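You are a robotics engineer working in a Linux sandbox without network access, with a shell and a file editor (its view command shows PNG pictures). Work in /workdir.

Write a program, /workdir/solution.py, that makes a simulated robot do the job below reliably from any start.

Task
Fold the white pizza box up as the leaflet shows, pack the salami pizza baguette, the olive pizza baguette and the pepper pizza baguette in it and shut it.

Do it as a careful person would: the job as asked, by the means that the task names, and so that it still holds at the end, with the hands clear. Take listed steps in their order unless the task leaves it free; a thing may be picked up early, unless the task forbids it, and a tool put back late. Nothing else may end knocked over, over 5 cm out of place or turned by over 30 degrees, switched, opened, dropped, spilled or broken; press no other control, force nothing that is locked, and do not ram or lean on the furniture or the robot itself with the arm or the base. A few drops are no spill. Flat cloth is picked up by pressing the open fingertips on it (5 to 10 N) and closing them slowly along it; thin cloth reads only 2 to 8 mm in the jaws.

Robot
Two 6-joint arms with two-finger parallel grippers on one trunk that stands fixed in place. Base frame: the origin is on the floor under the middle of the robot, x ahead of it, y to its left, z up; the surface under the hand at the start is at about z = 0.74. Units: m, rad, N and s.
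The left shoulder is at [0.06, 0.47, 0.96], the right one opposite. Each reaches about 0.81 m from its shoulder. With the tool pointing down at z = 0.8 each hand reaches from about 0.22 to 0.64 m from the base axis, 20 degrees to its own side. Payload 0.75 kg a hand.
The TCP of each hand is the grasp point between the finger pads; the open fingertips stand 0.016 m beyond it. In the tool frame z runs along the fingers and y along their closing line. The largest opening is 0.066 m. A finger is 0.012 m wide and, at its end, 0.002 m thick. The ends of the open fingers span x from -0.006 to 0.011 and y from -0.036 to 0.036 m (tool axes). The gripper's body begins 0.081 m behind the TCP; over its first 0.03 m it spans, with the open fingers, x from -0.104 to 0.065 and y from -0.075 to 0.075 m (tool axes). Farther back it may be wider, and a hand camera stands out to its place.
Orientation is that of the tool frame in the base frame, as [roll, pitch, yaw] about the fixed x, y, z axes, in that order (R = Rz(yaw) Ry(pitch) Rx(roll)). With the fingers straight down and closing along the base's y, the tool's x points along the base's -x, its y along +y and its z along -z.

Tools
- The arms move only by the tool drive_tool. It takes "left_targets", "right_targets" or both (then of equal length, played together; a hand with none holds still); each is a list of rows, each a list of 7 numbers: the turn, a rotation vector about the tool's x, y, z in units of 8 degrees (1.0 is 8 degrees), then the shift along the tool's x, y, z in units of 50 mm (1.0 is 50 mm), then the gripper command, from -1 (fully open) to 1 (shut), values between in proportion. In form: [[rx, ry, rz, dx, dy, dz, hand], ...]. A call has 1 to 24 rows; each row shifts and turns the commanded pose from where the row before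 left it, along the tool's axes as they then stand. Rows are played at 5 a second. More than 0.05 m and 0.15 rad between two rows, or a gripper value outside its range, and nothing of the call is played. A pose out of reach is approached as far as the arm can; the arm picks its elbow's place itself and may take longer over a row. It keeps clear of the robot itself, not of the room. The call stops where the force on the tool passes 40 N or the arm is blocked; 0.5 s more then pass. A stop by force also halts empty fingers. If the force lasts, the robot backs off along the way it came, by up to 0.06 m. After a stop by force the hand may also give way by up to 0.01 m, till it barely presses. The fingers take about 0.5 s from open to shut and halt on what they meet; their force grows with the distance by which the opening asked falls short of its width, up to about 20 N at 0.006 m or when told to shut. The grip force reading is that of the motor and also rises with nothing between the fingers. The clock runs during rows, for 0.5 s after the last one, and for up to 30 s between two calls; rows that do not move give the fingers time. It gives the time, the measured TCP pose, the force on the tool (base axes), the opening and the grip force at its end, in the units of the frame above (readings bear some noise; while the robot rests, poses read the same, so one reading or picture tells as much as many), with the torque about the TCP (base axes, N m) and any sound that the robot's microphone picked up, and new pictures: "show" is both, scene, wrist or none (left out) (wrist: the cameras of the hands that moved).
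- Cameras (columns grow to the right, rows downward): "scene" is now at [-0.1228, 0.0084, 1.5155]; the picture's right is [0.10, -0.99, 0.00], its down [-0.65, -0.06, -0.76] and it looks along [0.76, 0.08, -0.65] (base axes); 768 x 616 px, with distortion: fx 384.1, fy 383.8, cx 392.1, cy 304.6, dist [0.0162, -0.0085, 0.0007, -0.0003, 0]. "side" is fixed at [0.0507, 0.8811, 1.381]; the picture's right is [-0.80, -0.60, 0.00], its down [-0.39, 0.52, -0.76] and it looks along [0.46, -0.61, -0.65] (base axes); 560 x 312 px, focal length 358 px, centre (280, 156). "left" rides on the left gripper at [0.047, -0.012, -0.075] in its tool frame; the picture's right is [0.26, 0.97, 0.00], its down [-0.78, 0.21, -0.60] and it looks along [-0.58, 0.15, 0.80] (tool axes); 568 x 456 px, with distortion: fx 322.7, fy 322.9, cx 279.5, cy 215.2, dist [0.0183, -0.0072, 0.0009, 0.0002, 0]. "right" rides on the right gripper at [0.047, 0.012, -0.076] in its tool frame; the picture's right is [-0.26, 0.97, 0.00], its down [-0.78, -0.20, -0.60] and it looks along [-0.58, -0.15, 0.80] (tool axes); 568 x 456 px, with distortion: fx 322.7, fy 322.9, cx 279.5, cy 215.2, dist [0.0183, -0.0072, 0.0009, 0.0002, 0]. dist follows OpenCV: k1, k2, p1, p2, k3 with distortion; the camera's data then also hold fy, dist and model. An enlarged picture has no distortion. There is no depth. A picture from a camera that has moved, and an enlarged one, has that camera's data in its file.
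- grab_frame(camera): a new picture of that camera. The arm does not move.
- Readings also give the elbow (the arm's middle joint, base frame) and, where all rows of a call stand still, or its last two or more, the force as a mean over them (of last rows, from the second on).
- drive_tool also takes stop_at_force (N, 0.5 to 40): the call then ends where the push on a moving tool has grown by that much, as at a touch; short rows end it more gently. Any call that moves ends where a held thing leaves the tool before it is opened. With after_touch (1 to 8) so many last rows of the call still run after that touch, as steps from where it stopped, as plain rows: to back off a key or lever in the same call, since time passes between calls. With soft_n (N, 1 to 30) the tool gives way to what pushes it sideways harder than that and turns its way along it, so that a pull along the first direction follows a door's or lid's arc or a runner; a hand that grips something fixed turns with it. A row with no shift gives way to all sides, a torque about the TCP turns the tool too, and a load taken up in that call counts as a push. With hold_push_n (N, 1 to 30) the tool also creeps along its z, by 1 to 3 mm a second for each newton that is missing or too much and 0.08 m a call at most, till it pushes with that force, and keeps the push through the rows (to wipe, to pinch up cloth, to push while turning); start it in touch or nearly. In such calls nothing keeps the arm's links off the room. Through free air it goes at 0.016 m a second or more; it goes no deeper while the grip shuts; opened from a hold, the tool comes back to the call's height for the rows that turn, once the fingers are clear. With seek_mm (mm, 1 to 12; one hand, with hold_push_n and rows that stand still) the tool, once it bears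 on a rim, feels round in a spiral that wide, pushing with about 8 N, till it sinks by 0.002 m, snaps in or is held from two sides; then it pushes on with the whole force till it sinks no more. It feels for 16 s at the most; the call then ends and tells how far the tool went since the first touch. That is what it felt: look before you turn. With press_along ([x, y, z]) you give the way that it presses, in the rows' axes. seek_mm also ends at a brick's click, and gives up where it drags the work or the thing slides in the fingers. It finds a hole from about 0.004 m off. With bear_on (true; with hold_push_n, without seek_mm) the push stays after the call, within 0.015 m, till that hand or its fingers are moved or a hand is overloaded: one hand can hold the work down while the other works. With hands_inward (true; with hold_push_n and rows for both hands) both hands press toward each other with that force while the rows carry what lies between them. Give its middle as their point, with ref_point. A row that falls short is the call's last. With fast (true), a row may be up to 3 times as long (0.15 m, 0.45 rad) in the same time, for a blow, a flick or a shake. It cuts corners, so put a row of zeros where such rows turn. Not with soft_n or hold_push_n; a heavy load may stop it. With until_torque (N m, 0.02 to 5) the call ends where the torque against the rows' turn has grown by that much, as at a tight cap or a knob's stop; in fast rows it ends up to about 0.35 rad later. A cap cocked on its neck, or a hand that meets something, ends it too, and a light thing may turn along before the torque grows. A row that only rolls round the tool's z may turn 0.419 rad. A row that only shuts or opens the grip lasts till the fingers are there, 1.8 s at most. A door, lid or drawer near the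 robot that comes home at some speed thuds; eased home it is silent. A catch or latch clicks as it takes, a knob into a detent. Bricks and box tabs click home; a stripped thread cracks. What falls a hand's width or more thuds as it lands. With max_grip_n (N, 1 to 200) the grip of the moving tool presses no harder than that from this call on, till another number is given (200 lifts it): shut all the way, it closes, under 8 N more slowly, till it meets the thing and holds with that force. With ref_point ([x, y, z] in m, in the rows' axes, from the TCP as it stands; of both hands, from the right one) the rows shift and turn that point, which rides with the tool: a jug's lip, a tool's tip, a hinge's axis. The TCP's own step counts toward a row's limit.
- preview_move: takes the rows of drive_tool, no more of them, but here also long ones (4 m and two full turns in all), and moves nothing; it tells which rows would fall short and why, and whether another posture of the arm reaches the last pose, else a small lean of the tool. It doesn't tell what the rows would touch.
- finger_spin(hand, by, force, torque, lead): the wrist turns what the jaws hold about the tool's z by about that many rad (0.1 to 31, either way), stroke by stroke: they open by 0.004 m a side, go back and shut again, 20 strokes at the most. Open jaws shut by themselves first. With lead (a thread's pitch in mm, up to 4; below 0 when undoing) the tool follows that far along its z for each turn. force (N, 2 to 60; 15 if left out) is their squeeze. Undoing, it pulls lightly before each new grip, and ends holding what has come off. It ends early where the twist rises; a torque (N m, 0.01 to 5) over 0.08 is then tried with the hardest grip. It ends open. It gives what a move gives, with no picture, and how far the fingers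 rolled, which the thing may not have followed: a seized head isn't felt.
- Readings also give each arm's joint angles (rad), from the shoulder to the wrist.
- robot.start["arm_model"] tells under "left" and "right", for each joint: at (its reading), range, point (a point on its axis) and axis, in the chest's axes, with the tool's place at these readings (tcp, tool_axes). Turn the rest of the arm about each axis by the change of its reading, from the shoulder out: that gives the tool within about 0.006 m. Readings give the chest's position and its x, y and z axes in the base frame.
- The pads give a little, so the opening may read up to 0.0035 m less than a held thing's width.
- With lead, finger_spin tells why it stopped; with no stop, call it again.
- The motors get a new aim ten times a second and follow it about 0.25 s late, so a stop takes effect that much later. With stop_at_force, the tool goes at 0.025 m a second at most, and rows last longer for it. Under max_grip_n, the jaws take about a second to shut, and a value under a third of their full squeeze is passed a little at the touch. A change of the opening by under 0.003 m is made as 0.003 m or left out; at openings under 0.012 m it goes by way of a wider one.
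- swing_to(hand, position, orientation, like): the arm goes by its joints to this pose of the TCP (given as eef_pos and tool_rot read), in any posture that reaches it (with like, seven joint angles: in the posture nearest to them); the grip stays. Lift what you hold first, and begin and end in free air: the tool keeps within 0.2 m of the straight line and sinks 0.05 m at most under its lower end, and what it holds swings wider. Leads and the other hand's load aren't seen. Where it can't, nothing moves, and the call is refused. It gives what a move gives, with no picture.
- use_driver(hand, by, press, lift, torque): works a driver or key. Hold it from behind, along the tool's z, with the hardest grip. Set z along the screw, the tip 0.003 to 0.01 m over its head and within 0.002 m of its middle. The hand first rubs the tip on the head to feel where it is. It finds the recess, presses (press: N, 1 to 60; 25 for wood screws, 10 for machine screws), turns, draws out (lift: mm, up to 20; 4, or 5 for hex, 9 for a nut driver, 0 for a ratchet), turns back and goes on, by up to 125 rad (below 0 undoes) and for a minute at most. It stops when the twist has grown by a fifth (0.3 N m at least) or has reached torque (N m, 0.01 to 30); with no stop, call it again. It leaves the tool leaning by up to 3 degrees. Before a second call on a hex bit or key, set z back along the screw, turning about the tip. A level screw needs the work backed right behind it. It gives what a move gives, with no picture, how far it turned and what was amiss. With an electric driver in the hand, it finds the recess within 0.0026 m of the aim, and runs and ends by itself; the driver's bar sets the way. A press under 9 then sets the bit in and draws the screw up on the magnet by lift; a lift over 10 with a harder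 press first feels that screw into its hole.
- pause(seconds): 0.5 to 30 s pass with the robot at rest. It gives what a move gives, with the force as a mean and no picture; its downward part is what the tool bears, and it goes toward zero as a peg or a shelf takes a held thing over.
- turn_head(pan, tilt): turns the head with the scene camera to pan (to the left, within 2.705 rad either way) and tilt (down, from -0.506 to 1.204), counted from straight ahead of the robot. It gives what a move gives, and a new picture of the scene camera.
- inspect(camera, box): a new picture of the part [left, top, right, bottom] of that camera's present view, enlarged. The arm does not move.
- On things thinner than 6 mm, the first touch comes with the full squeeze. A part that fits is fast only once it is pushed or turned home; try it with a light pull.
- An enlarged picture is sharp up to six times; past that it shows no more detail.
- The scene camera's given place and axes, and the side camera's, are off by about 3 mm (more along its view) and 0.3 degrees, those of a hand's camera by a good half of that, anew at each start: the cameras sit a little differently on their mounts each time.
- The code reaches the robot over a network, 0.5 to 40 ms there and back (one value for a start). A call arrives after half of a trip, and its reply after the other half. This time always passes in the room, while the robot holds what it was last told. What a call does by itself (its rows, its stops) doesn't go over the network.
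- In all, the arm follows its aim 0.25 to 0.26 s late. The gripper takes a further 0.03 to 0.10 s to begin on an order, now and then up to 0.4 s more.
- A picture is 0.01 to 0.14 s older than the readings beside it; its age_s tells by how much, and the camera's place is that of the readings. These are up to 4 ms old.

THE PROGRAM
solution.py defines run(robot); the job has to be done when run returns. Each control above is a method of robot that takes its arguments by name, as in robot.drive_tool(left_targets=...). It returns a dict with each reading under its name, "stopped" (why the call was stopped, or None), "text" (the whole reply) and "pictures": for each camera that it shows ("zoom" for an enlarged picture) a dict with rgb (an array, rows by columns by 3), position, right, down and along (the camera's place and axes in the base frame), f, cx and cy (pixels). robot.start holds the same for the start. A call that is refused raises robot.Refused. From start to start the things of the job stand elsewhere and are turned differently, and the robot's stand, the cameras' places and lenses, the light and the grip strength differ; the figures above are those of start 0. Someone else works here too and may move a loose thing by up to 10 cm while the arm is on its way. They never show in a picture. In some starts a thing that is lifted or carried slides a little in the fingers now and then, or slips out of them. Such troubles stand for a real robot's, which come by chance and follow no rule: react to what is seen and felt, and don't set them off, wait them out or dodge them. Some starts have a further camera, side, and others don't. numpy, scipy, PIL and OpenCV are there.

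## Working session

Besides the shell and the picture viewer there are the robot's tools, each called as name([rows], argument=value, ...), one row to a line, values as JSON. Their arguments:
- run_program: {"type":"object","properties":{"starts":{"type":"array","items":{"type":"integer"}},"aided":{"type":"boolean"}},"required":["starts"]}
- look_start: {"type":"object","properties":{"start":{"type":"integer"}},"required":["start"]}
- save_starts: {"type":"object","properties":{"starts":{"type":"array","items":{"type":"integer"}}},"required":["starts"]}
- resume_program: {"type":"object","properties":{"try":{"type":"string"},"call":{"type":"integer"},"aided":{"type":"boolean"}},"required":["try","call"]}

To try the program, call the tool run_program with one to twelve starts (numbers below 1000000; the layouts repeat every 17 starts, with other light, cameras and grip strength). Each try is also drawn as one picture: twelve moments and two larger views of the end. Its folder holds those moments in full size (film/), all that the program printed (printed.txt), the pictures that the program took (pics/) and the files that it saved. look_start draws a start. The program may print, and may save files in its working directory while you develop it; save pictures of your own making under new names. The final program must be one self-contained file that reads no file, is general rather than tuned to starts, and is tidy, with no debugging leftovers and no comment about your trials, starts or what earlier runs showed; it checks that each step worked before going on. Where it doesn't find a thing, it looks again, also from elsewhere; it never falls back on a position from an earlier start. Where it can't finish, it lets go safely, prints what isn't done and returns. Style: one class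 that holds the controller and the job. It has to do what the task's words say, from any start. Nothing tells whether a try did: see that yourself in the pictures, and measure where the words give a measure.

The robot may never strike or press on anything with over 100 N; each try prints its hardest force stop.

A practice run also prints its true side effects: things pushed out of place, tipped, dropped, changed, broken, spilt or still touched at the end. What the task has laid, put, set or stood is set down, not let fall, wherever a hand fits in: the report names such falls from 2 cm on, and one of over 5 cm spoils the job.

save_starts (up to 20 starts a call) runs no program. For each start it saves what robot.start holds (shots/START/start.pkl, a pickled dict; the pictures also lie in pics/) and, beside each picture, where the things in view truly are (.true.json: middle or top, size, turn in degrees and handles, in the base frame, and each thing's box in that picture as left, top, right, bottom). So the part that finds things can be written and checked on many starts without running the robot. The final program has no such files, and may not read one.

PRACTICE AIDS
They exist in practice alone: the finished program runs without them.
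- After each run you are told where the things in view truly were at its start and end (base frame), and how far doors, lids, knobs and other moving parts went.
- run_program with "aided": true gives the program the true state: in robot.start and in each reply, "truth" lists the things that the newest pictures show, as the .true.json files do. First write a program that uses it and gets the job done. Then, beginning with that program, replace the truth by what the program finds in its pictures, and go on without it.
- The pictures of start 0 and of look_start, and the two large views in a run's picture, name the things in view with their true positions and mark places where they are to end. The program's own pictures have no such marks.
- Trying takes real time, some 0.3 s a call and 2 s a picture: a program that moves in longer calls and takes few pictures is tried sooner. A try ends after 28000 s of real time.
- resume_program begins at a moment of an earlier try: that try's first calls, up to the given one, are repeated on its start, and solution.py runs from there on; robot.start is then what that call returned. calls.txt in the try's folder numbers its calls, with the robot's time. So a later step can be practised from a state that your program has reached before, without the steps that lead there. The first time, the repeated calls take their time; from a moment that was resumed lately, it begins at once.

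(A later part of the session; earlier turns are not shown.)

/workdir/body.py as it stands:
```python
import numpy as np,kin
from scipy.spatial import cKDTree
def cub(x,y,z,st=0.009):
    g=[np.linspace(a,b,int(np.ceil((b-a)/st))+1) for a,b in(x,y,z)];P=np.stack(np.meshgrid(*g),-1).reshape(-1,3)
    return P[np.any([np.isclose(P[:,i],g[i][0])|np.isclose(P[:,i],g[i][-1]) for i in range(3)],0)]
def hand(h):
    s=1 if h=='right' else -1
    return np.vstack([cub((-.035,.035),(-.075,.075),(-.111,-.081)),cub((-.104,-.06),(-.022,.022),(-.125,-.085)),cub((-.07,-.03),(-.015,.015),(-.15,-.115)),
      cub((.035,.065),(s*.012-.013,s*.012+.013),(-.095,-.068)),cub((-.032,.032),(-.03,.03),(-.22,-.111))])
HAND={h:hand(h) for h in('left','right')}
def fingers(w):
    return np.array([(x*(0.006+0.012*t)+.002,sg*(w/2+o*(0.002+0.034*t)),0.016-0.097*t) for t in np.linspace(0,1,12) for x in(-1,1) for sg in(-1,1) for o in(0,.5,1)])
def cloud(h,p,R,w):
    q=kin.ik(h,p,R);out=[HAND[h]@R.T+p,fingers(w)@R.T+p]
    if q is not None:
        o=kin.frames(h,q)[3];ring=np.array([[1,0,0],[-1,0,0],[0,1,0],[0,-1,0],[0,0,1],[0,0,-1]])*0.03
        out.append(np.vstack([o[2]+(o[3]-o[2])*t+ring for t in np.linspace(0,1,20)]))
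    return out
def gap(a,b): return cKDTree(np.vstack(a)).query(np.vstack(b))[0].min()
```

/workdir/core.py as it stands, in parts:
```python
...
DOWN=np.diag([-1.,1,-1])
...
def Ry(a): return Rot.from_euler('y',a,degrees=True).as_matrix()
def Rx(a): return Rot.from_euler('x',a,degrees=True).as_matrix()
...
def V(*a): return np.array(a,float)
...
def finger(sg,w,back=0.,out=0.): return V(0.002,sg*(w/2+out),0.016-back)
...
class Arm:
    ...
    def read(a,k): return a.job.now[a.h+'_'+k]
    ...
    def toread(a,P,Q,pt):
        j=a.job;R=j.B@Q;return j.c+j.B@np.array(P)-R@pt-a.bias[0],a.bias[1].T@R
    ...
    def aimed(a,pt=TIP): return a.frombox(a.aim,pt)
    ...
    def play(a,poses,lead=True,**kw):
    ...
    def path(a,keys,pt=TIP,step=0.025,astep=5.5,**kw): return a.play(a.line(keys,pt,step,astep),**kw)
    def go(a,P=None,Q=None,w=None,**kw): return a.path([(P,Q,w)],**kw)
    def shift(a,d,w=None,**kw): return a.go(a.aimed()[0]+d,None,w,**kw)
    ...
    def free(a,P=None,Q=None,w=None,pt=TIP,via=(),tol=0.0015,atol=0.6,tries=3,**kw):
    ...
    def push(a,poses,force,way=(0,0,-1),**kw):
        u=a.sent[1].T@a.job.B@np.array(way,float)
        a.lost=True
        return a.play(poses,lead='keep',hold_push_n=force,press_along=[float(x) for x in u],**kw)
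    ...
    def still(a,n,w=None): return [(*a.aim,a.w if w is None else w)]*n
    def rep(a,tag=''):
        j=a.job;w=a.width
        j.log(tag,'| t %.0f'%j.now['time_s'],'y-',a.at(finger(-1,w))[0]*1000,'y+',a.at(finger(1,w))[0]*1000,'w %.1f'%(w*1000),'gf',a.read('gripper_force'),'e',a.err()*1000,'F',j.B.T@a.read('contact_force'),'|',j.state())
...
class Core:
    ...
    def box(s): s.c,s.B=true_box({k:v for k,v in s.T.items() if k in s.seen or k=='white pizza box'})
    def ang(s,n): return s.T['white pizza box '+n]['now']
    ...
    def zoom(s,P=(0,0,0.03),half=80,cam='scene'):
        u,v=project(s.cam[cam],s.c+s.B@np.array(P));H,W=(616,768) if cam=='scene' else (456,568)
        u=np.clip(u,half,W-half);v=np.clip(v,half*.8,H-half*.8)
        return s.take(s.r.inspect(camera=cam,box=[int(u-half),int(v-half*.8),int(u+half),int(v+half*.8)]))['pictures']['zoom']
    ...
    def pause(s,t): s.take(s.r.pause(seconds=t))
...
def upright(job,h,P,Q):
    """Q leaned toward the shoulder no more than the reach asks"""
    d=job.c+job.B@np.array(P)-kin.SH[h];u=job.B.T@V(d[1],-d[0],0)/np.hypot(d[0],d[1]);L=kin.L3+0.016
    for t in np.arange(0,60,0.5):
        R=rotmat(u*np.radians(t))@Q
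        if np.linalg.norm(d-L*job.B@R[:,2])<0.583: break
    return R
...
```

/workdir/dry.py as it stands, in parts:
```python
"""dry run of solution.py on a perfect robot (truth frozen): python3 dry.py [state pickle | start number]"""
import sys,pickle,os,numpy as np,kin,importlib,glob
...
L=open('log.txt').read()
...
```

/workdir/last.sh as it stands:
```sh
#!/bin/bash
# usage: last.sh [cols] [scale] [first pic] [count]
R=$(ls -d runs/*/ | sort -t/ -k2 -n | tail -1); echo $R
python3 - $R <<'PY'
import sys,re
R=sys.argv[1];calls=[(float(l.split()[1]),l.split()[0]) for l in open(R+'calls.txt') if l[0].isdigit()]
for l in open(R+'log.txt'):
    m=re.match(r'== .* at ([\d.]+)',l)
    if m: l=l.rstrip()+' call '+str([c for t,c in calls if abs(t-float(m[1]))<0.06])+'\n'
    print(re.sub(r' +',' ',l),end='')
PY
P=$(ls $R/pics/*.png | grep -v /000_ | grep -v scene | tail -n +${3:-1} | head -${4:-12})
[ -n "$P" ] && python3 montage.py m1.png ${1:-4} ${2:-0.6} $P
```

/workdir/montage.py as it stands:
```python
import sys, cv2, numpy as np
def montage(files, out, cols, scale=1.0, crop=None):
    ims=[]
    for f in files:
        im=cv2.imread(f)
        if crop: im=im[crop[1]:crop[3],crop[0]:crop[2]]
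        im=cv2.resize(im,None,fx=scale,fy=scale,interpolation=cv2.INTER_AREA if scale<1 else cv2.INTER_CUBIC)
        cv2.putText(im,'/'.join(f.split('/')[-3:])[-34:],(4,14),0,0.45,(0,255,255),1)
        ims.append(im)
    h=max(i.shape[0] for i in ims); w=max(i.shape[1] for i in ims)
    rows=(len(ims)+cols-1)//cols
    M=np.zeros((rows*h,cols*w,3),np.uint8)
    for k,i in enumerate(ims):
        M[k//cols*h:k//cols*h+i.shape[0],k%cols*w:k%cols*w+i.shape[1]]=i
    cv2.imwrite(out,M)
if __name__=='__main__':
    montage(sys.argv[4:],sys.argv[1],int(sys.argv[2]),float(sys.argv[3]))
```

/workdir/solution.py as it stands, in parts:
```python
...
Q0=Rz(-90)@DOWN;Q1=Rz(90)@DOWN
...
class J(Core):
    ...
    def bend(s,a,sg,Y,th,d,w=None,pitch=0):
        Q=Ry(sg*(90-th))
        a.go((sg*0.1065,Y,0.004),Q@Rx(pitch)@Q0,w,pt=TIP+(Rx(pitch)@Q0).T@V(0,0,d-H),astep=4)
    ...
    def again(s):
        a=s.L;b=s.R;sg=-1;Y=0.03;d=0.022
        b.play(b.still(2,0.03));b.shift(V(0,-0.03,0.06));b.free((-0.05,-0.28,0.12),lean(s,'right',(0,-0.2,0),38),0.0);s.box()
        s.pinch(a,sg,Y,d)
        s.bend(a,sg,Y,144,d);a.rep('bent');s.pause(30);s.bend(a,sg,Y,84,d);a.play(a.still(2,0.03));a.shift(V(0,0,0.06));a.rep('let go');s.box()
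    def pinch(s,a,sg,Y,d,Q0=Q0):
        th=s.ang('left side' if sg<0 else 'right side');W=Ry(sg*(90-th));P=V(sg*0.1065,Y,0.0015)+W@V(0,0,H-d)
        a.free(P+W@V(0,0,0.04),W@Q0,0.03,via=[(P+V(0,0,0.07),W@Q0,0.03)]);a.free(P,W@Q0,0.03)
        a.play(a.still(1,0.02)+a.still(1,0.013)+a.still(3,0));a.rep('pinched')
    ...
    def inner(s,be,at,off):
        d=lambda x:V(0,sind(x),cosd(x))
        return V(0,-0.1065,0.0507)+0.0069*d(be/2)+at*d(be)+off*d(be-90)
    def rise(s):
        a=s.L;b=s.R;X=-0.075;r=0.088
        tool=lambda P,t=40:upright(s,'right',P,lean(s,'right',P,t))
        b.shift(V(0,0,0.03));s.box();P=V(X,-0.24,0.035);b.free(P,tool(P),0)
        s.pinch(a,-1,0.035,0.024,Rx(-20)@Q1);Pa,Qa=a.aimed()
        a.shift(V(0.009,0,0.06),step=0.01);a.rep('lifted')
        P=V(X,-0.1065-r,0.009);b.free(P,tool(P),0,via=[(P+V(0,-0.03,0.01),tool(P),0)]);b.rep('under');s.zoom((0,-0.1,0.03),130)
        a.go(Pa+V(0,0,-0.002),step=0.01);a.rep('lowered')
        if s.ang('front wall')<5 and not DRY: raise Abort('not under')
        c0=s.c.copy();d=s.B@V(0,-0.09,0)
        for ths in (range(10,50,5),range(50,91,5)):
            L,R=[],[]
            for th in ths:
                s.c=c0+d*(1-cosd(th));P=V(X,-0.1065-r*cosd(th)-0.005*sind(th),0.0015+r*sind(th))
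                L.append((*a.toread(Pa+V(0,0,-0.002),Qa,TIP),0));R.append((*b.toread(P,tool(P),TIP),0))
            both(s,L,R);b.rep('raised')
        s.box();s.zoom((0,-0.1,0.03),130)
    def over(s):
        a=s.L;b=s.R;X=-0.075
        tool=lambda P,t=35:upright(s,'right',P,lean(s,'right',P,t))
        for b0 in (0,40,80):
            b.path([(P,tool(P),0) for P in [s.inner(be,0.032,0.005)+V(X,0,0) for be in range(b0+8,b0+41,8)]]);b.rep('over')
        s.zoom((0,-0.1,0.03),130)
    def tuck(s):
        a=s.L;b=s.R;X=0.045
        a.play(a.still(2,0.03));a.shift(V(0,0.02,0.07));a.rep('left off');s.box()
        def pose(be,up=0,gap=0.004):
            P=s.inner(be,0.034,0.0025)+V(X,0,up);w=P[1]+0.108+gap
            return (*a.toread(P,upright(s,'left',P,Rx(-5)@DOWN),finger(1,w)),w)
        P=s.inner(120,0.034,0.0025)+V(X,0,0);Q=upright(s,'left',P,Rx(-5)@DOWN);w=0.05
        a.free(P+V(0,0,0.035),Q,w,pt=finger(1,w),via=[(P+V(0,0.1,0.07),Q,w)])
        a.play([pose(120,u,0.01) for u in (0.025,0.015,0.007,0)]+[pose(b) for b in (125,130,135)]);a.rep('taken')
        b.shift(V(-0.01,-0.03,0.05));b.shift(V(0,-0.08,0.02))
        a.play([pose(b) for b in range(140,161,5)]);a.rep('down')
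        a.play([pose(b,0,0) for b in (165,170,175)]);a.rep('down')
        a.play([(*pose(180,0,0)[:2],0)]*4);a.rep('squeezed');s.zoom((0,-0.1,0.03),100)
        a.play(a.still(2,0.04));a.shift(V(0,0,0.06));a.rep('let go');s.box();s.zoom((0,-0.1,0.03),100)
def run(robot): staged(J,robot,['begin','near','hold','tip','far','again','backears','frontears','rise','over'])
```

```bash
cd /workdir; ./last.sh 2 0.8
```

```text
runs/043_start2/
resume (0.059999999999997555, '/workdir/runs/042_start2/state_309.9_0.4067_0.0885.pkl')
beside | t 321 y- [ 129.4 -152. 31.3] y+ [ 129.4 -152. 31.3] w 0.0 gf 17.9 e [-0.8 0.4 -0.9] F [-3. 0.7 -3.1] | box 0 0 1 y-3 t0 LS 84 RS 83 LF -1 RF 1 RB 80
swept | t 325 y- [ 74. -100.1 36.4] y+ [ 74. -100.1 36.4] w 0.0 gf 18.1 e [-3.2 -8.4 4.2] F [-10.6 -1. 6.6] | box -14 3 1 y1 t0 LS 84 RS 92 LF -1 RF 145 LB 80 RB 80
held | t 345 y- [ 77.3 -97.8 36.1] y+ [ 77.3 -97.8 36.1] w 0.0 gf 17.8 e [ 0.1 -6.1 3.9] F [-2.8 -2. 6.1] | box -14 3 1 y1 t0 LS 84 RS 91 LF -1 RF 154 LB 80 RB 80
let go | t 348 y- [ 78.8 -88.3 89.6] y+ [ 78.8 -88.3 89.6] w 0.0 gf 18.5 e [-1.2 -0.8 -2.6] F [12.3 -3.5 -3.4] | box -14 3 1 y1 t0 LS 84 RS 84 LF -1 RF 92 LB 80 RB 80
beside | t 356 y- [-128.2 -153.1 31.7] y+ [-128.2 -153.1 31.7] w 0.0 gf 18.3 e [ 1.2 -0.7 -0.4] F [ 6.4 -4.7 -4.8] | box 0 -0 1 y1 t0 LS 84 RS 84 LF -1 RF 92 LB 80 RB 80
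swept | t 360 y- [-74.8 -96.5 37.1] y+ [-74.8 -96.5 37.1] w 0.0 gf 18.2 e [ 1.4 -4.8 4.9] F [ 6.6 -8.1 -0.2] | box 6 2 1 y-1 t0 LS 92 RS 83 LF 141 RF 92 LB 80 RB 80
held | t 380 y- [-73.9 -92.4 37.3] y+ [-73.9 -92.4 37.3] w 0.0 gf 18.3 e [ 2.3 -0.7 5.1] F [ 1. -1.2 -1. ] | box 6 2 1 y-1 t0 LS 91 RS 83 LF 144 RF 92 LB 80 RB 80
let go | t 383 y- [-77.8 -86.7 92.2] y+ [-77.8 -86.7 92.2] w 0.0 gf 17.9 e [1.2 0.8 0. ] F [ 7.1 -5.4 -4.8] | box 6 2 1 y-1 t0 LS 85 RS 83 LF 86 RF 92 LB 80 RB 80
== frontears done at 383.2 call ['138', '139']
pinched | t 399 y- [-108.7 35.2 27.7] y+ [-110.7 35.2 27.5] w 2.0 gf 23.1 e [-0.7 0.2 0.7] F [-1.1 0.4 0. ] | box 1 -5 2 y-2 t0 LS 84 LF 86 RF 92 LB 80 RB 80
lifted | t 401 y- [-100.3 36.4 86.4] y+ [-102.3 36.4 86.2] w 2.0 gf 22.4 e [-1.3 1.4 -0.6] F [-1.7 -1.3 -7.1] | box 7 -4 36 y-1 t14 LS 71 LF 86 RF 92 LB 80 RB 80
under | t 404 y- [ -72.2 -196. 8.6] y+ [ -72.2 -196. 8.6] w 0.0 gf 17.7 e [ 2.8 -1.5 -0.4] F [ -0.2 -15.2 -3.1] | box 9 7 33 y0 t15 LS 70 LF 86 RF 92 LB 80 RB 80 FW 2 BW -1
lowered | t 406 y- [-106.6 36.3 27.3] y+ [-108.6 36.3 27.1] w 2.0 gf 22.6 e [1.3 1.3 2.3] F [ 1.3 3.3 11. ] | box 4 -2 2 y-1 t0 LS 83 LF 86 RF 92 LB 80 RB 80 FW 24 WT 11 IW 10
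raised | t 408 y- [ -85.7 -165.5 58.4] y+ [ -85.7 -165.5 58.4] w 0.0 gf 17.8 e [-10.7 6.7 -5.3] F [ 6. 10.6 -6.5] | box 5 -1 3 y0 t1 LS 83 RS 83 LF 86 RF 92 LB 80 RB 80 FW 48 WT 7 IW 6 BW 1
raised | t 411 y- [ -83.9 -105.8 87.4] y+ [ -83.9 -105.8 87.4] w 0.0 gf 18.0 e [-8.9 5.7 -2.1] F [ 3.4 2.4 -5.2] | box 6 2 1 y0 t0 LS 83 RS 83 LF 91 RF 91 LB 80 RB 80 FW 91 WT 8 IW 6
== rise done at 410.6 call ['163']
over | t 412 y- [-86.2 -77.5 91.9] y+ [-86.2 -77.5 91.9] w 0.0 gf 18.4 e [-11.2 9.9 7. ] F [ -8. -16. 3.5] | box 1 0 1 y1 t0 LS 83 RS 83 LF 106 RF 106 LB 80 RB 80 FW 92 WT 26 IW 13
over | t 414 y- [-85.5 -62.6 74.5] y+ [-85.5 -62.6 74.5] w 0.0 gf 18.5 e [-10.5 8.8 8. ] F [ -6.1 -17.9 4.8] | box 1 0 1 y1 t0 LS 83 RS 83 LF 108 RF 108 LB 80 RB 80 FW 92 WT 53 IW 13
over | t 415 y- [-84. -55.6 62.3] y+ [-84. -55.6 62.3] w 0.0 gf 17.9 e [-9. 14.7 19.8] F [-1.4 -2.3 11.9] | box 1 0 1 y1 t0 LS 83 RS 83 LF 109 RF 108 LB 80 RB 80 FW 92 WT 61 IW 23
== over done at 415.2 call ['167']
```

```bash
cd /workdir
python3 - <<'E'
s=open('solution.py').read()
i=s.index("        s.pinch(a,sg,Y,d)\n");j=s.index("    def pinch(")
s=s[:i]+'''        d=0.015
        for sg in (-1,1):
            s.pinch(a,sg,Y,d);s.flatten(a,sg,Y,d)
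    def flatten(s,a,sg,Y,d):
        s.bend(a,sg,Y,135 if sg<0 else 128,d);a.rep('bent');R=H-d
        def pose(th,tool,w):
            P=V(sg*0.1065,Y,0.0015)+Ry(sg*(90-th))@V(sg*0.0015,0,R)
            return (*a.toread(P,Ry(sg*(90-tool))@Q0,finger(sg,w)),w)
        a.play([pose(*k) for k in ((138,128,.013),(142,123,.013),(146,118,.016),(149,113,.02),(152,108,.024),(156,103,.024),(160,98,.024),(165,94,.024),(170,90,.024),(175,90,.024))]);a.rep('flat')
        a.push(a.still(10),12);a.rep('pressed');s.pause(10);a.rep('held')
        P=a.aimed()[0];a.path([(P+V(sg*0.004,0,0.02),None,None),(P+V(sg*0.02,0,0.045),None,0.04),(P+V(sg*0.035,0,0.07),None,0.04)],step=0.01);a.rep('let go');s.box()
'''+s[j:]
s=s.replace("'again','backears','frontears','rise','over'])","'again'])")
open('solution.py','w').write(s)
E
python3 dry.py 040:158.3
```

```text
['again']
right [  55.   29.   67.    0.   12. -100.] [61. 58. 94. 78. 19. -0.]
left [ 17.   0.  49. -92.  14. -76.] [ 34.  55. 137.  12.  95.  21.]
again/table 17;
```

resume_program(try="040_start2", call=67, aided=true)

```text
start 2: the program ran to its end; ended at 229 s after 33 calls; force stops 0; side effects: none; picture: runs/044_start2/film.png
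truly, at the start (base frame, m): white pizza box middle [0.461, 0.281, 0.741], turned -3.0 degrees; salami pizza baguette middle [0.536, -0.107, 0.754], turned 87.0 degrees; white pizza box inside top [0.461, 0.283, 0.743], turned -3.0 degrees; olive pizza baguette middle [0.456, -0.097, 0.754], turned 85.0 degrees; pepper pizza baguette middle [0.377, -0.086, 0.754], turned 83.0 degrees; white pizza box left side middle [0.33, 0.287, 0.741], turned to 0.0 degrees (shut 90.0, open 0.0); white pizza box front wall middle [0.455, 0.15, 0.741], turned to -0.0 degrees (shut 90.0, open 0.0); white pizza box left front ear middle [0.324, 0.155, 0.741], turned to -0.0 degrees (shut 90.0, open 0.0); white pizza box wall top middle [0.454, 0.122, 0.741], turned to -0.0 degrees (shut 90.0, open 0.0); white pizza box left back ear middle [0.336, 0.418, 0.741], turned to 0.0 degrees (shut 90.0, open 0.0); white pizza box back wall middle [0.467, 0.412, 0.741], turned to 0.0 degrees (shut 90.0, open 0.0); baking tray middle [0.456, -0.097, 0.746], turned 85.0 degrees; white pizza box inner wall middle [0.453, 0.095, 0.741], turned to 0.0 degrees (shut 90.0, open 0.0); white pizza box right side middle [0.592, 0.275, 0.741], turned to 0.0 degrees (shut 90.0, open 0.0); white pizza box right front ear middle [0.586, 0.143, 0.741], turned to -0.0 degrees (shut 90.0, open 0.0); white pizza box right back ear middle [0.598, 0.406, 0.741], turned to 0.0 degrees (shut 90.0, open 0.0)
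truly, at the end (base frame, m): white pizza box middle [0.451, 0.287, 0.741], turned -3.0 degrees; salami pizza baguette middle [0.536, -0.107, 0.754], turned 87.0 degrees; white pizza box inside top [0.452, 0.289, 0.743], turned -3.0 degrees; olive pizza baguette middle [0.456, -0.097, 0.754], turned 85.0 degrees; pepper pizza baguette middle [0.377, -0.086, 0.754], turned 83.0 degrees; white pizza box right side middle [0.561, 0.281, 0.766], turned to 83.2 degrees (shut 90.0, open 0.0); white pizza box right back ear middle [0.568, 0.412, 0.766], turned to -1.1 degrees (shut 90.0, open 0.0); white pizza box right front ear middle [0.555, 0.149, 0.766], turned to -1.1 degrees (shut 90.0, open 0.0); white pizza box inner wall middle [0.442, 0.101, 0.742], turned to -0.0 degrees (shut 90.0, open 0.0); white pizza box back wall middle [0.458, 0.418, 0.742], turned to 0.0 degrees (shut 90.0, open 0.0); baking tray middle [0.456, -0.097, 0.746], turned 85.0 degrees; white pizza box wall top middle [0.443, 0.128, 0.742], turned to -0.0 degrees (shut 90.0, open 0.0); white pizza box left front ear middle [0.336, 0.16, 0.766], turned to -0.7 degrees (shut 90.0, open 0.0); white pizza box front wall middle [0.445, 0.156, 0.742], turned to 0.1 degrees (shut 90.0, open 0.0); white pizza box right lid wing middle [0.586, 0.541, 0.742], turned to 1.3 degrees (shut 90.0, open 0.0); box leaflet middle [0.83, 0.234, 0.873], turned -88.0 degrees
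truly, parts that move: white pizza box left side turns from 90 (shut) to 0 (open) degrees: 0 at the start, 0 to 142.3 on the way, 84.4 at the end; white pizza box front wall turns from 90 (shut) to 0 (open) degrees: -0 at the start, -0 to 0.4 on the way, 0.1 at the end; white pizza box left front ear turns from 90 (shut) to 0 (open) degrees: -0 at the start, -13.5 to 3.7 on the way, -0.7 at the end; white pizza box wall top turns from 90 (shut) to 0 (open) degrees: -0 at the start, -0 to -0 on the way, -0 at the end; white pizza box left back ear turns from 90 (shut) to 0 (open) degrees: 0 at the start, -13.8 to 0 on the way, -0.6 at the end; white pizza box back wall turns from 90 (shut) to 0 (open) degrees: 0 at the start, -0.1 to 0.1 on the way, 0 at the end; white pizza box inner wall turns from 90 (shut) to 0 (open) degrees: 0 at the start, 0 to 0 on the way, -0 at the end; white pizza box right side turns from 90 (shut) to 0 (open) degrees: 0 at the start, 0 to 125.6 on the way, 83.2 at the end
```

```bash
cd /workdir; ./last.sh 2 0.8
```

```text
runs/044_start2/
resume (0.08999999999999841, '/workdir/runs/040_start2/state_158.3_0.5695_0.1531.pkl')
pinched | t 174 y- [-115.5 28.8 34.3] y+ [-113.6 28.8 34.8] w 2.0 gf 22.9 e [ 0.9 -1.2 -0.3] F [-4. 1.6 1. ] | box 1 -0 2 y-3 t0 LS 76 RS 83 LF 1 RF -1 LB -1
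bent | t 178 y- [-82.5 30.7 28.8] y+ [-81. 30.7 27.4] w 2.0 gf 23.0 e [ 0.4 0.7 -0.3] F [-8.3 3.3 4.7] | box 3 4 1 y-2 t0 LS 133 RS 83 LB -1 RB -1
flat | t 181 y- [-66.3 27.6 19.7] y+ [-40.5 27.7 20.4] w 25.8 gf 4.3 e [ 6.8 -2.3 14.1] F [-8.5 4.4 28.6] | box 22 3 1 y-1 t0 LS 140 RS 83 LF -6 LB -6 RB -1
pressed | t 183 y- [-66.1 27.5 19.5] y+ [-41.7 27.6 20.1] w 24.4 gf 1.1 e [ 6.4 -2.4 13.8] F [-3.4 1.3 15.7] | box 22 3 1 y-1 t0 LS 142 RS 83 LF -12 LB -12 RB -1
held | t 194 y- [-65.7 27.6 19.1] y+ [-41.3 27.7 19.7] w 24.4 gf 1.4 e [ 6.7 -2.3 13.4] F [-3.4 1.6 15.3] | box 22 3 1 y-1 t0 LS 142 RS 83 LF -14 LB -14 RB -1
let go | t 196 y- [-115.5 31.7 80.8] y+ [-75.5 31.8 80.8] w 40.0 gf 0.1 e [-0.2 1.7 4.8] F [ 7.8 -3. -3.5] | box 29 4 2 y-1 t0 LS 85 RS 83 LF -1 LB -1 RB -1
pinched | t 208 y- [110.9 30.1 36.3] y+ [112.9 30.1 36.1] w 2.0 gf 23.2 e [1.1 0.1 0.5] F [22.1 -5.8 -0.1] | box 3 -1 2 y-1 t0 LS 85 RS 82 LF -1 RF -1 RB -1
bent | t 211 y- [83.8 30.7 30.3] y+ [85.4 30.7 31.5] w 2.0 gf 22.7 e [-0.7 0.7 -0.3] F [ 8.3 -4.1 -1. ] | box -1 -1 2 y0 t0 LS 85 RS 126 LF -1 RF -1 LB -1 RB -1
flat | t 213 y- [47. 30.9 4.8] y+ [70.7 30.9 4.8] w 23.7 gf 0.0 e [-1.4 0.9 -1.2] F [-5. 1. 3.4] | box -38 3 2 y-3 t0 LS 84 RS 85 LF -1 RF -1 LB -1 RB -1
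pressed | t 216 y- [47.9 30.8 2.8] y+ [72.5 30.8 3. ] w 24.6 gf 2.3 e [-0. 0.8 -3.1] F [-3.3 1.2 14.8] | box -37 3 1 y-3 t0 LS 84 RS 83 LF -1 RF -1 LB -1 RB -1
held | t 226 y- [48.4 30.6 2.8] y+ [72.9 30.6 3. ] w 24.5 gf 2.2 e [ 0.4 0.6 -3.1] F [-5.7 2.5 13.6] | box -36 3 1 y-3 t0 LS 84 RS 83 LF -1 RF -1 LB -1 RB -1
let go | t 229 y- [74.5 30.9 65.5] y+ [114.7 31. 65.6] w 40.2 gf 0.0 e [ -0.7 0.9 -10.4] F [-15. 4.2 0.3] | box -37 3 1 y-3 t0 RS 83 LF -1 RF -1 RB -1 RW 1
== again done at 228.7 call ['100']ls: cannot access 'runs/044_start2//pics/*.png': No such file or directory
```

```bash
cd /workdir
cp runs/043_start2/solution.py solution.py
python3 - <<'E'
s=open('solution.py').read()
s=s.replace("        a.go(Pa+V(0,0,-0.002),step=0.01);a.rep('lowered')\n","        Pa=V(-0.1065,0.035,0.0015)+Ry(2)@V(0,0,H-0.024);Qa=Ry(2)@Rx(-20)@Q1;a.go(Pa+V(0,0,-0.002),Qa,step=0.01);a.rep('lowered')\n")
s=s.replace("s.inner(be,0.032,0.005)","s.inner(be,0.029,0.005)")
open('solution.py','w').write(s)
E
python3 dry.py 043:383.2
```

```text
['rise', 'over']
right [55. 43. 56. -0.  9. -7.] [62. 57. 87.  6. 34.  0.]
left [ 12.   3. 122.  30.  26.  62.] [ 27.  22. 137.  45.  38.  90.]
rise/tray 22;
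```

resume_program(try="043_start2", call=139, aided=true)

```text
start 2: the program ran to its end; ended at 413 s after 25 calls; force stops 0; side effects: pizza carton inner is still touched; pizza carton left side is still touched; picture: runs/045_start2/film.png
truly, at the start (base frame, m): white pizza box middle [0.461, 0.281, 0.741], turned -3.0 degrees; salami pizza baguette middle [0.536, -0.107, 0.754], turned 87.0 degrees; white pizza box inside top [0.461, 0.283, 0.743], turned -3.0 degrees; olive pizza baguette middle [0.456, -0.097, 0.754], turned 85.0 degrees; pepper pizza baguette middle [0.377, -0.086, 0.754], turned 83.0 degrees; white pizza box left side middle [0.33, 0.287, 0.741], turned to 0.0 degrees (shut 90.0, open 0.0); white pizza box front wall middle [0.455, 0.15, 0.741], turned to -0.0 degrees (shut 90.0, open 0.0); white pizza box left front ear middle [0.324, 0.155, 0.741], turned to -0.0 degrees (shut 90.0, open 0.0); white pizza box wall top middle [0.454, 0.122, 0.741], turned to -0.0 degrees (shut 90.0, open 0.0); white pizza box left back ear middle [0.336, 0.418, 0.741], turned to 0.0 degrees (shut 90.0, open 0.0); white pizza box back wall middle [0.467, 0.412, 0.741], turned to 0.0 degrees (shut 90.0, open 0.0); baking tray middle [0.456, -0.097, 0.746], turned 85.0 degrees; white pizza box inner wall middle [0.453, 0.095, 0.741], turned to 0.0 degrees (shut 90.0, open 0.0); white pizza box right side middle [0.592, 0.275, 0.741], turned to 0.0 degrees (shut 90.0, open 0.0); white pizza box right front ear middle [0.586, 0.143, 0.741], turned to -0.0 degrees (shut 90.0, open 0.0); white pizza box right back ear middle [0.598, 0.406, 0.741], turned to 0.0 degrees (shut 90.0, open 0.0)
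truly, at the end (base frame, m): white pizza box middle [0.462, 0.202, 0.741], turned 1.0 degrees; salami pizza baguette middle [0.536, -0.107, 0.754], turned 87.0 degrees; white pizza box inside top [0.462, 0.204, 0.743], turned 1.0 degrees; olive pizza baguette middle [0.456, -0.097, 0.754], turned 85.0 degrees; pepper pizza baguette middle [0.377, -0.086, 0.754], turned 83.0 degrees; white pizza box left side middle [0.356, 0.201, 0.766], turned to 90.4 degrees (shut 90.0, open 0.0); white pizza box left back ear middle [0.382, 0.309, 0.766], turned to 80.4 degrees (shut 90.0, open 0.0); white pizza box left front ear middle [0.386, 0.098, 0.766], turned to 90.0 degrees (shut 90.0, open 0.0); white pizza box inner wall middle [0.463, 0.127, 0.794], turned to 13.4 degrees (shut 90.0, open 0.0); white pizza box wall top middle [0.463, 0.099, 0.792], turned to 72.7 degrees (shut 90.0, open 0.0); white pizza box front wall middle [0.463, 0.096, 0.766], turned to 90.5 degrees (shut 90.0, open 0.0); white pizza box back wall middle [0.461, 0.333, 0.742], turned to 0.1 degrees (shut 90.0, open 0.0); white pizza box right back ear middle [0.542, 0.311, 0.768], turned to 80.5 degrees (shut 90.0, open 0.0); white pizza box right side middle [0.57, 0.203, 0.766], turned to 86.1 degrees (shut 90.0, open 0.0); white pizza box left lid wing middle [0.338, 0.461, 0.742], turned to 0.4 degrees (shut 90.0, open 0.0); white pizza box lid middle [0.459, 0.459, 0.742], turned to -0.0 degrees (shut 90.0, open 0.0)
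truly, parts that move: white pizza box left side turns from 90 (shut) to 0 (open) degrees: 0 at the start, 0 to 92.1 on the way, 90.4 at the end; white pizza box front wall turns from 90 (shut) to 0 (open) degrees: -0 at the start, -2.6 to 90.7 on the way, 90.5 at the end; white pizza box left front ear turns from 90 (shut) to 0 (open) degrees: -0 at the start, -1 to 144.3 on the way, 90 at the end; white pizza box wall top turns from 90 (shut) to 0 (open) degrees: -0 at the start, -2.8 to 72.7 on the way, 72.7 at the end; white pizza box left back ear turns from 90 (shut) to 0 (open) degrees: 0 at the start, 0 to 80.4 on the way, 80.4 at the end; white pizza box back wall turns from 90 (shut) to 0 (open) degrees: 0 at the start, -2.6 to 0.1 on the way, 0.1 at the end; white pizza box inner wall turns from 90 (shut) to 0 (open) degrees: 0 at the start, -3.1 to 13.5 on the way, 13.4 at the end; white pizza box right side turns from 90 (shut) to 0 (open) degrees: 0 at the start, 0 to 91.7 on the way, 86.1 at the end
```

```bash
cd /workdir; ./last.sh 3 0.8
```

```text
runs/045_start2/
resume (0.059999999999997555, '/workdir/runs/043_start2/state_383.2_0.3743_0.0913.pkl')
pinched | t 396 y- [-105.1 36.4 26.8] y+ [-107.1 36.4 26.6] w 2.0 gf 22.9 e [ 2.8 1.4 -0.2] F [-4.8 1.5 3.9] | box 4 -4 1 y-1 t0 LS 84 LF 86 RF 92 LB 80 RB 80
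lifted | t 398 y- [-101.6 36.3 84. ] y+ [-103.6 36.3 83.8] w 2.0 gf 23.7 e [-2.7 1.3 -3. ] F [-1.8 -1.1 -6.9] | box 6 -3 35 y-1 t13 LS 71 LF 86 RF 92 LB 80 RB 80
under | t 402 y- [ -69.7 -198.4 5.9] y+ [ -69.7 -198.4 5.9] w 0.0 gf 17.9 e [ 5.3 -3.9 -3.1] F [ 6.8 -7.2 -4.1] | box 11 12 35 y1 t12 LS 72 LF 86 RF 92 LB 80 RB 80 WT -3 IW -3 BW -3
lowered | t 404 y- [-102.9 40.6 26.5] y+ [-104.9 40.5 26.6] w 2.0 gf 22.9 e [1.7 5.5 1.6] F [-9.5 9.1 15.3] | box 5 4 1 y0 t0 LS 91 LF 86 RF 92 LB 80 RB 80 FW 17 WT 11 IW 10
raised | t 406 y- [ -84.6 -164.4 59.3] y+ [ -84.6 -164.4 59.3] w 0.0 gf 17.7 e [-9.6 7.9 -4.4] F [ 4.8 10.8 -8.6] | box 5 0 2 y0 t0 LS 90 RS 83 LF 88 RF 91 LB 80 RB 80 FW 49 WT 8 IW 7
raised | t 408 y- [ -83.3 -101.6 92.8] y+ [ -83.3 -101.6 92.8] w 0.0 gf 17.5 e [-8.3 9.9 3.3] F [ 5.8 10.5 -4.1] | box 8 3 1 y0 t0 LS 91 RS 83 LF 90 RF 91 LB 80 RB 80 FW 90 WT 9 IW 7
== rise done at 408.1 call ['159', '160']
over | t 410 y- [-86.7 -74.6 92.9] y+ [-86.7 -74.6 92.9] w 0.0 gf 17.7 e [-11.7 14.7 10.2] F [ -8.7 -15.2 3.2] | box 1 -0 1 y1 t0 LS 90 RS 83 LF 92 RF 92 LB 80 RB 80 FW 91 WT 29 IW 14
over | t 411 y- [-85.7 -61. 76.4] y+ [-85.7 -61. 76.4] w 0.0 gf 18.2 e [-10.7 13.3 10.5] F [ -8.1 -16.8 3.4] | box 1 -0 1 y1 t0 LS 90 RS 83 LF 94 RF 97 LB 80 RB 80 FW 91 WT 54 IW 14
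over | t 413 y- [-85.3 -56.3 61.2] y+ [-85.3 -56.3 61.2] w 0.0 gf 18.0 e [-10.3 16.6 17.2] F [2.6 3.7 7.7] | box 1 -1 1 y1 t0 LS 90 RS 86 LF 90 RF 98 LB 80 RB 80 FW 90 WT 73 IW 13
== over done at 412.7 call ['163', '164']
```

```bash
cd /workdir; python3 - <<'E'
s=open('solution.py').read()
s=s.replace("0.0069*d(be/2)","0.0069*d(min(max(be/2,be-13),90))")
i=s.index("        P=s.inner(120,0.034");j=s.index("        a.play([pose(b,0,0) for b in (165")
s=s[:i]+'''        be=s.ang('wall top')+s.ang('inner wall');P=s.inner(be,0.034,0.0025)+V(X,0,0);Q=upright(s,'left',P,Rx(-5)@DOWN);w=0.054
        a.free(P+V(0,0,0.035),Q,w,pt=finger(1,w),via=[(P+V(0,0.1,0.07),Q,w)])
        a.play([pose(be,u,0.01) for u in (0.025,0.015,0.007,0)]+[pose(b) for b in np.linspace(be,112,6)[1:]]);a.rep('taken')
        b.shift(V(0,0,0.05));b.shift(V(-0.01,-0.08,0.01));a.rep('alone')
        a.play([pose(b) for b in range(116,137,5)]);a.rep('down')
        a.play([pose(b) for b in range(140,161,5)]);a.rep('down')
'''+s[j:]
s=s.replace("'rise','over'])","'rise','over','tuck'])")
open('solution.py','w').write(s)
E
python3 dry.py 045:412.7
```

```text
['tuck']
left [25. 10. 47.  4. 32. 28.] [ 38.  58. 124.  37.  77.  95.]
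right [58. 36. 54. -0. 26. -7.] [61. 54. 83.  5. 38. -0.]
tuck/hands 22;
```

resume_program(try="045_start2", call=164, aided=true)

```text
start 2: the program ran to its end; ended at 438 s after 17 calls; force stops 0; side effects: none; picture: runs/046_start2/film.png
truly, at the start (base frame, m): white pizza box middle [0.461, 0.281, 0.741], turned -3.0 degrees; salami pizza baguette middle [0.536, -0.107, 0.754], turned 87.0 degrees; white pizza box inside top [0.461, 0.283, 0.743], turned -3.0 degrees; olive pizza baguette middle [0.456, -0.097, 0.754], turned 85.0 degrees; pepper pizza baguette middle [0.377, -0.086, 0.754], turned 83.0 degrees; white pizza box left side middle [0.33, 0.287, 0.741], turned to 0.0 degrees (shut 90.0, open 0.0); white pizza box front wall middle [0.455, 0.15, 0.741], turned to -0.0 degrees (shut 90.0, open 0.0); white pizza box left front ear middle [0.324, 0.155, 0.741], turned to -0.0 degrees (shut 90.0, open 0.0); white pizza box wall top middle [0.454, 0.122, 0.741], turned to -0.0 degrees (shut 90.0, open 0.0); white pizza box left back ear middle [0.336, 0.418, 0.741], turned to 0.0 degrees (shut 90.0, open 0.0); white pizza box back wall middle [0.467, 0.412, 0.741], turned to 0.0 degrees (shut 90.0, open 0.0); baking tray middle [0.456, -0.097, 0.746], turned 85.0 degrees; white pizza box inner wall middle [0.453, 0.095, 0.741], turned to 0.0 degrees (shut 90.0, open 0.0); white pizza box right side middle [0.592, 0.275, 0.741], turned to 0.0 degrees (shut 90.0, open 0.0); white pizza box right front ear middle [0.586, 0.143, 0.741], turned to -0.0 degrees (shut 90.0, open 0.0); white pizza box right back ear middle [0.598, 0.406, 0.741], turned to 0.0 degrees (shut 90.0, open 0.0)
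truly, at the end (base frame, m): white pizza box middle [0.46, 0.194, 0.741], turned 1.0 degrees; white pizza box inside top [0.46, 0.196, 0.743], turned 1.0 degrees; olive pizza baguette middle [0.456, -0.097, 0.754], turned 85.0 degrees; pepper pizza baguette middle [0.377, -0.086, 0.754], turned 83.0 degrees; white pizza box inner wall middle [0.461, 0.079, 0.802], turned to 33.2 degrees (shut 90.0, open 0.0); white pizza box right front ear middle [0.541, 0.091, 0.769], turned to 88.3 degrees (shut 90.0, open 0.0); white pizza box wall top middle [0.461, 0.059, 0.784], turned to 56.8 degrees (shut 90.0, open 0.0); white pizza box front wall middle [0.461, 0.072, 0.761], turned to 52.8 degrees (shut 90.0, open 0.0); white pizza box left front ear middle [0.381, 0.088, 0.768], turned to 86.8 degrees (shut 90.0, open 0.0); white pizza box right side middle [0.569, 0.195, 0.766], turned to 84.2 degrees (shut 90.0, open 0.0); white pizza box left side middle [0.351, 0.193, 0.766], turned to 85.2 degrees (shut 90.0, open 0.0); white pizza box right back ear middle [0.541, 0.303, 0.769], turned to 80.5 degrees (shut 90.0, open 0.0); baking tray middle [0.456, -0.097, 0.746], turned 85.0 degrees; white pizza box back wall middle [0.459, 0.325, 0.742], turned to 0.0 degrees (shut 90.0, open 0.0); white pizza box left back ear middle [0.377, 0.301, 0.768], turned to 80.4 degrees (shut 90.0, open 0.0); box leaflet middle [0.83, 0.234, 0.873], turned -88.0 degrees
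truly, parts that move: white pizza box left side turns from 90 (shut) to 0 (open) degrees: 0 at the start, 0 to 91.2 on the way, 85.2 at the end; white pizza box front wall turns from 90 (shut) to 0 (open) degrees: -0 at the start, -2.6 to 90.7 on the way, 52.8 at the end; white pizza box left front ear turns from 90 (shut) to 0 (open) degrees: -0 at the start, -0 to 94.5 on the way, 86.8 at the end; white pizza box wall top turns from 90 (shut) to 0 (open) degrees: -0 at the start, -2.8 to 97.3 on the way, 56.8 at the end; white pizza box left back ear turns from 90 (shut) to 0 (open) degrees: 0 at the start, 0 to 80.4 on the way, 80.4 at the end; white pizza box back wall turns from 90 (shut) to 0 (open) degrees: 0 at the start, -2.6 to 0.1 on the way, 0 at the end; white pizza box inner wall turns from 90 (shut) to 0 (open) degrees: 0 at the start, -3.1 to 63.2 on the way, 33.2 at the end; white pizza box right side turns from 90 (shut) to 0 (open) degrees: 0 at the start, 0 to 91.6 on the way, 84.2 at the end
```

```bash
cd /workdir; ./last.sh 3 0.8
```

```text
runs/046_start2/
resume (0.06000000000000172, '/workdir/runs/045_start2/state_412.7_0.3556_0.1391.pkl')
left off | t 416 y- [-100.5 55.6 92.8] y+ [-130.5 56.3 93.9] w 30.0 gf 0.0 e [-2.4 1.6 -1.6] F [-1.4 0.6 -5.7] | box 1 -2 2 y1 t0 LS 89 RS 87 LF 90 RF 98 LB 80 RB 80 FW 90 WT 76 IW 13
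taken | t 426 y- [ 46.8 -113.6 46.9] y+ [ 46.8 -68.3 42.4] w 45.6 gf 0.2 e [ 1.8 -1.5 2.4] F [-6.7 5.9 6.3] | box -1 -0 1 y0 t0 LS 90 RS 91 LF 90 RF 97 LB 80 RB 80 FW 90 WT 94 IW 11
alone | t 428 y- [ 46.3 -114.1 46.4] y+ [ 46.4 -68.4 42. ] w 45.9 gf 0.1 e [ 1.4 -1.7 1.9] F [-1.9 2.1 5.8] | box -1 -0 1 y0 t0 LS 90 RS 91 LF 90 RF 96 LB 80 RB 80 FW 90 WT 95 IW 11
down | t 430 y- [ 47.6 -114.3 38.4] y+ [ 47.5 -75.9 34.5] w 38.5 gf 2.0 e [ 2.6 -2.1 6.8] F [-11.6 10.7 8.4] | box 0 -4 1 y0 t0 LS 90 RS 92 LF 90 RF 94 LB 80 RB 80 FW 89 WT 97 IW 23
 text: stopped in row 5 (left hand): the held thing left the tool; the commanded pose is now the measured one
down | t 432 y- [ 47.4 -116.9 28.3] y+ [ 47.4 -90.7 25.6] w 26.3 gf 2.9 e [-0. 0. 0.] F [-1.2 1.1 4. ] | box 0 -6 1 y0 t0 LS 90 RS 90 LF 90 RF 90 LB 80 RB 80 FW 88 WT 96 IW 54
down | t 433 y- [ 47.5 -113.2 27.8] y+ [ 47.5 -94.3 25.9] w 19.0 gf 22.7 e [ 2.5 -2.7 9.2] F [-13.2 10.3 4.9] | box -1 -3 1 y1 t0 LS 90 RS 90 LF 90 RF 90 LB 80 RB 80 FW 89 WT 96 IW 63
squeezed | t 435 y- [ 48. -113.5 27.7] y+ [ 48. -94.6 26. ] w 18.9 gf 22.8 e [ 3. -1.5 9.7] F [-15.3 11.7 7.9] | box 0 -4 1 y1 t0 LS 90 RS 90 LF 90 RF 90 LB 80 RB 80 FW 89 WT 96 IW 63
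let go | t 438 y- [ 44.6 -120.9 84.3] y+ [ 44.7 -81.1 80.8] w 39.9 gf 0.1 e [-0.3 1.5 5.4] F [-2.3 1.5 -5.7] | box -2 -7 1 y1 t0 LS 85 RS 84 LF 87 RF 88 LB 80 RB 80 FW 53 WT 57 IW 33
== tuck done at 437.8 call ['180']
```

```bash
cd /workdir; python3 - <<'E'
s=open('solution.py').read()
i=s.index("    def tuck(s)");j=s.index("def run(robot)")
s=s[:i]+'''    def tuckpose(s,be,up=0,gap=0.004,at=0.041):
        P=s.inner(be,at,0.0025)+V(0.045,0,up);w=P[1]+0.108+gap
        return (*s.L.toread(P,upright(s,'left',P,Rx(-3)@DOWN),finger(1,w)),w)
    def straddle(s):
        a=s.L;b=s.R;pose=s.tuckpose
        a.play(a.still(2,0.03));a.shift(V(0,0.02,0.07));a.rep('left off');s.box()
        be=s.ang('wall top')+s.ang('inner wall');P=s.inner(be,0.041,0.0025)+V(0.045,0,0);Q=upright(s,'left',P,Rx(-3)@DOWN);w=0.061
        a.free(P+V(0,0,0.035),Q,w,pt=finger(1,w),via=[(P+V(0,0.1,0.07),Q,w)])
        a.play([pose(be,u,0.01) for u in (0.025,0.015,0.007,0)]+[pose(b) for b in np.linspace(be,112,6)[1:]]);a.rep('taken')
        b.shift(V(0,0,0.05));b.shift(V(-0.01,-0.08,0.01));a.rep('alone')
    def tuck(s):
        a=s.L;pose=s.tuckpose
        a.play([pose(b,-0.003) for b in range(116,137,5)]);a.rep('down')
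        a.play([pose(b,-0.004,0.002) for b in range(140,161,5)]);a.rep('down')
        a.play([pose(160,-0.004,0.002)]*2);a.rep('down')
        a.play([(*pose(x,0,0)[:2],0) for x in (165,170,175,180,180,180)]);a.rep('squeezed');s.zoom((0,-0.1,0.03),100)
        a.play([(*pose(180,u,0)[:2],0) for u in (0.002,0.004,0.006,0.008,0.008)]);a.rep('eased')
'''+s[j:]
s=s.replace("'over','tuck'])","'over','straddle','tuck'])")
open('solution.py','w').write(s)
E
python3 dry.py 045:412.7
```

```text
['straddle', 'tuck']
left [25. 10. 47.  2. 32. 29.] [ 38.  60. 124.  37.  79.  95.]
right [58. 36. 54. -0. 26. -7.] [61. 54. 83.  5. 38. -0.]
straddle/hands 22;
```

resume_program(try="045_start2", call=164, aided=true)

```text
start 2: the program ran to its end; ended at 436 s after 15 calls; force stops 0; side effects: pizza carton front is still touched; pizza carton inner is still touched; picture: runs/047_start2/film.png
truly, at the start (base frame, m): white pizza box middle [0.461, 0.281, 0.741], turned -3.0 degrees; salami pizza baguette middle [0.536, -0.107, 0.754], turned 87.0 degrees; white pizza box inside top [0.461, 0.283, 0.743], turned -3.0 degrees; olive pizza baguette middle [0.456, -0.097, 0.754], turned 85.0 degrees; pepper pizza baguette middle [0.377, -0.086, 0.754], turned 83.0 degrees; white pizza box left side middle [0.33, 0.287, 0.741], turned to 0.0 degrees (shut 90.0, open 0.0); white pizza box front wall middle [0.455, 0.15, 0.741], turned to -0.0 degrees (shut 90.0, open 0.0); white pizza box left front ear middle [0.324, 0.155, 0.741], turned to -0.0 degrees (shut 90.0, open 0.0); white pizza box wall top middle [0.454, 0.122, 0.741], turned to -0.0 degrees (shut 90.0, open 0.0); white pizza box left back ear middle [0.336, 0.418, 0.741], turned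 to 0.0 degrees (shut 90.0, open 0.0); white pizza box back wall middle [0.467, 0.412, 0.741], turned to 0.0 degrees (shut 90.0, open 0.0); baking tray middle [0.456, -0.097, 0.746], turned 85.0 degrees; white pizza box inner wall middle [0.453, 0.095, 0.741], turned to 0.0 degrees (shut 90.0, open 0.0); white pizza box right side middle [0.592, 0.275, 0.741], turned to 0.0 degrees (shut 90.0, open 0.0); white pizza box right front ear middle [0.586, 0.143, 0.741], turned to -0.0 degrees (shut 90.0, open 0.0); white pizza box right back ear middle [0.598, 0.406, 0.741], turned to 0.0 degrees (shut 90.0, open 0.0)
truly, at the end (base frame, m): white pizza box middle [0.463, 0.196, 0.746], turned 0.0 degrees; white pizza box inside top [0.463, 0.198, 0.748], turned 0.0 degrees; olive pizza baguette middle [0.456, -0.097, 0.754], turned 85.0 degrees; pepper pizza baguette middle [0.377, -0.086, 0.754], turned 83.0 degrees; white pizza box inner wall middle [0.464, 0.104, 0.777], turned to 76.8 degrees (shut 90.0, open 0.0); white pizza box front wall middle [0.464, 0.09, 0.776], turned to 88.7 degrees (shut 90.0, open 0.0); white pizza box wall top middle [0.464, 0.094, 0.8], turned to 86.8 degrees (shut 90.0, open 0.0); white pizza box left front ear middle [0.386, 0.093, 0.776], turned to 89.5 degrees (shut 90.0, open 0.0); white pizza box right side middle [0.57, 0.198, 0.771], turned to 89.4 degrees (shut 90.0, open 0.0); white pizza box left side middle [0.356, 0.196, 0.771], turned to 89.5 degrees (shut 90.0, open 0.0); baking tray middle [0.456, -0.097, 0.746], turned 85.0 degrees; white pizza box right back ear middle [0.542, 0.305, 0.766], turned to 80.5 degrees (shut 90.0, open 0.0); white pizza box back wall middle [0.462, 0.327, 0.742], turned to 2.5 degrees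 (shut 90.0, open 0.0); white pizza box left back ear middle [0.382, 0.304, 0.766], turned to 80.4 degrees (shut 90.0, open 0.0); box leaflet middle [0.83, 0.234, 0.873], turned -88.0 degrees; white pizza box lid middle [0.461, 0.453, 0.741], turned to 0.0 degrees (shut 90.0, open 0.0)
truly, parts that move: white pizza box left side turns from 90 (shut) to 0 (open) degrees: 0 at the start, 0 to 90.4 on the way, 89.5 at the end; white pizza box front wall turns from 90 (shut) to 0 (open) degrees: -0 at the start, -0 to 90.5 on the way, 88.7 at the end; white pizza box left front ear turns from 90 (shut) to 0 (open) degrees: -0 at the start, -0 to 90.1 on the way, 89.5 at the end; white pizza box wall top turns from 90 (shut) to 0 (open) degrees: -0 at the start, -0 to 98.3 on the way, 86.8 at the end; white pizza box left back ear turns from 90 (shut) to 0 (open) degrees: 0 at the start, 0 to 80.4 on the way, 80.4 at the end; white pizza box back wall turns from 90 (shut) to 0 (open) degrees: 0 at the start, 0 to 2.5 on the way, 2.5 at the end; white pizza box inner wall turns from 90 (shut) to 0 (open) degrees: 0 at the start, 0 to 76.8 on the way, 76.8 at the end; white pizza box right side turns from 90 (shut) to 0 (open) degrees: 0 at the start, 0 to 91.6 on the way, 89.4 at the end
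```

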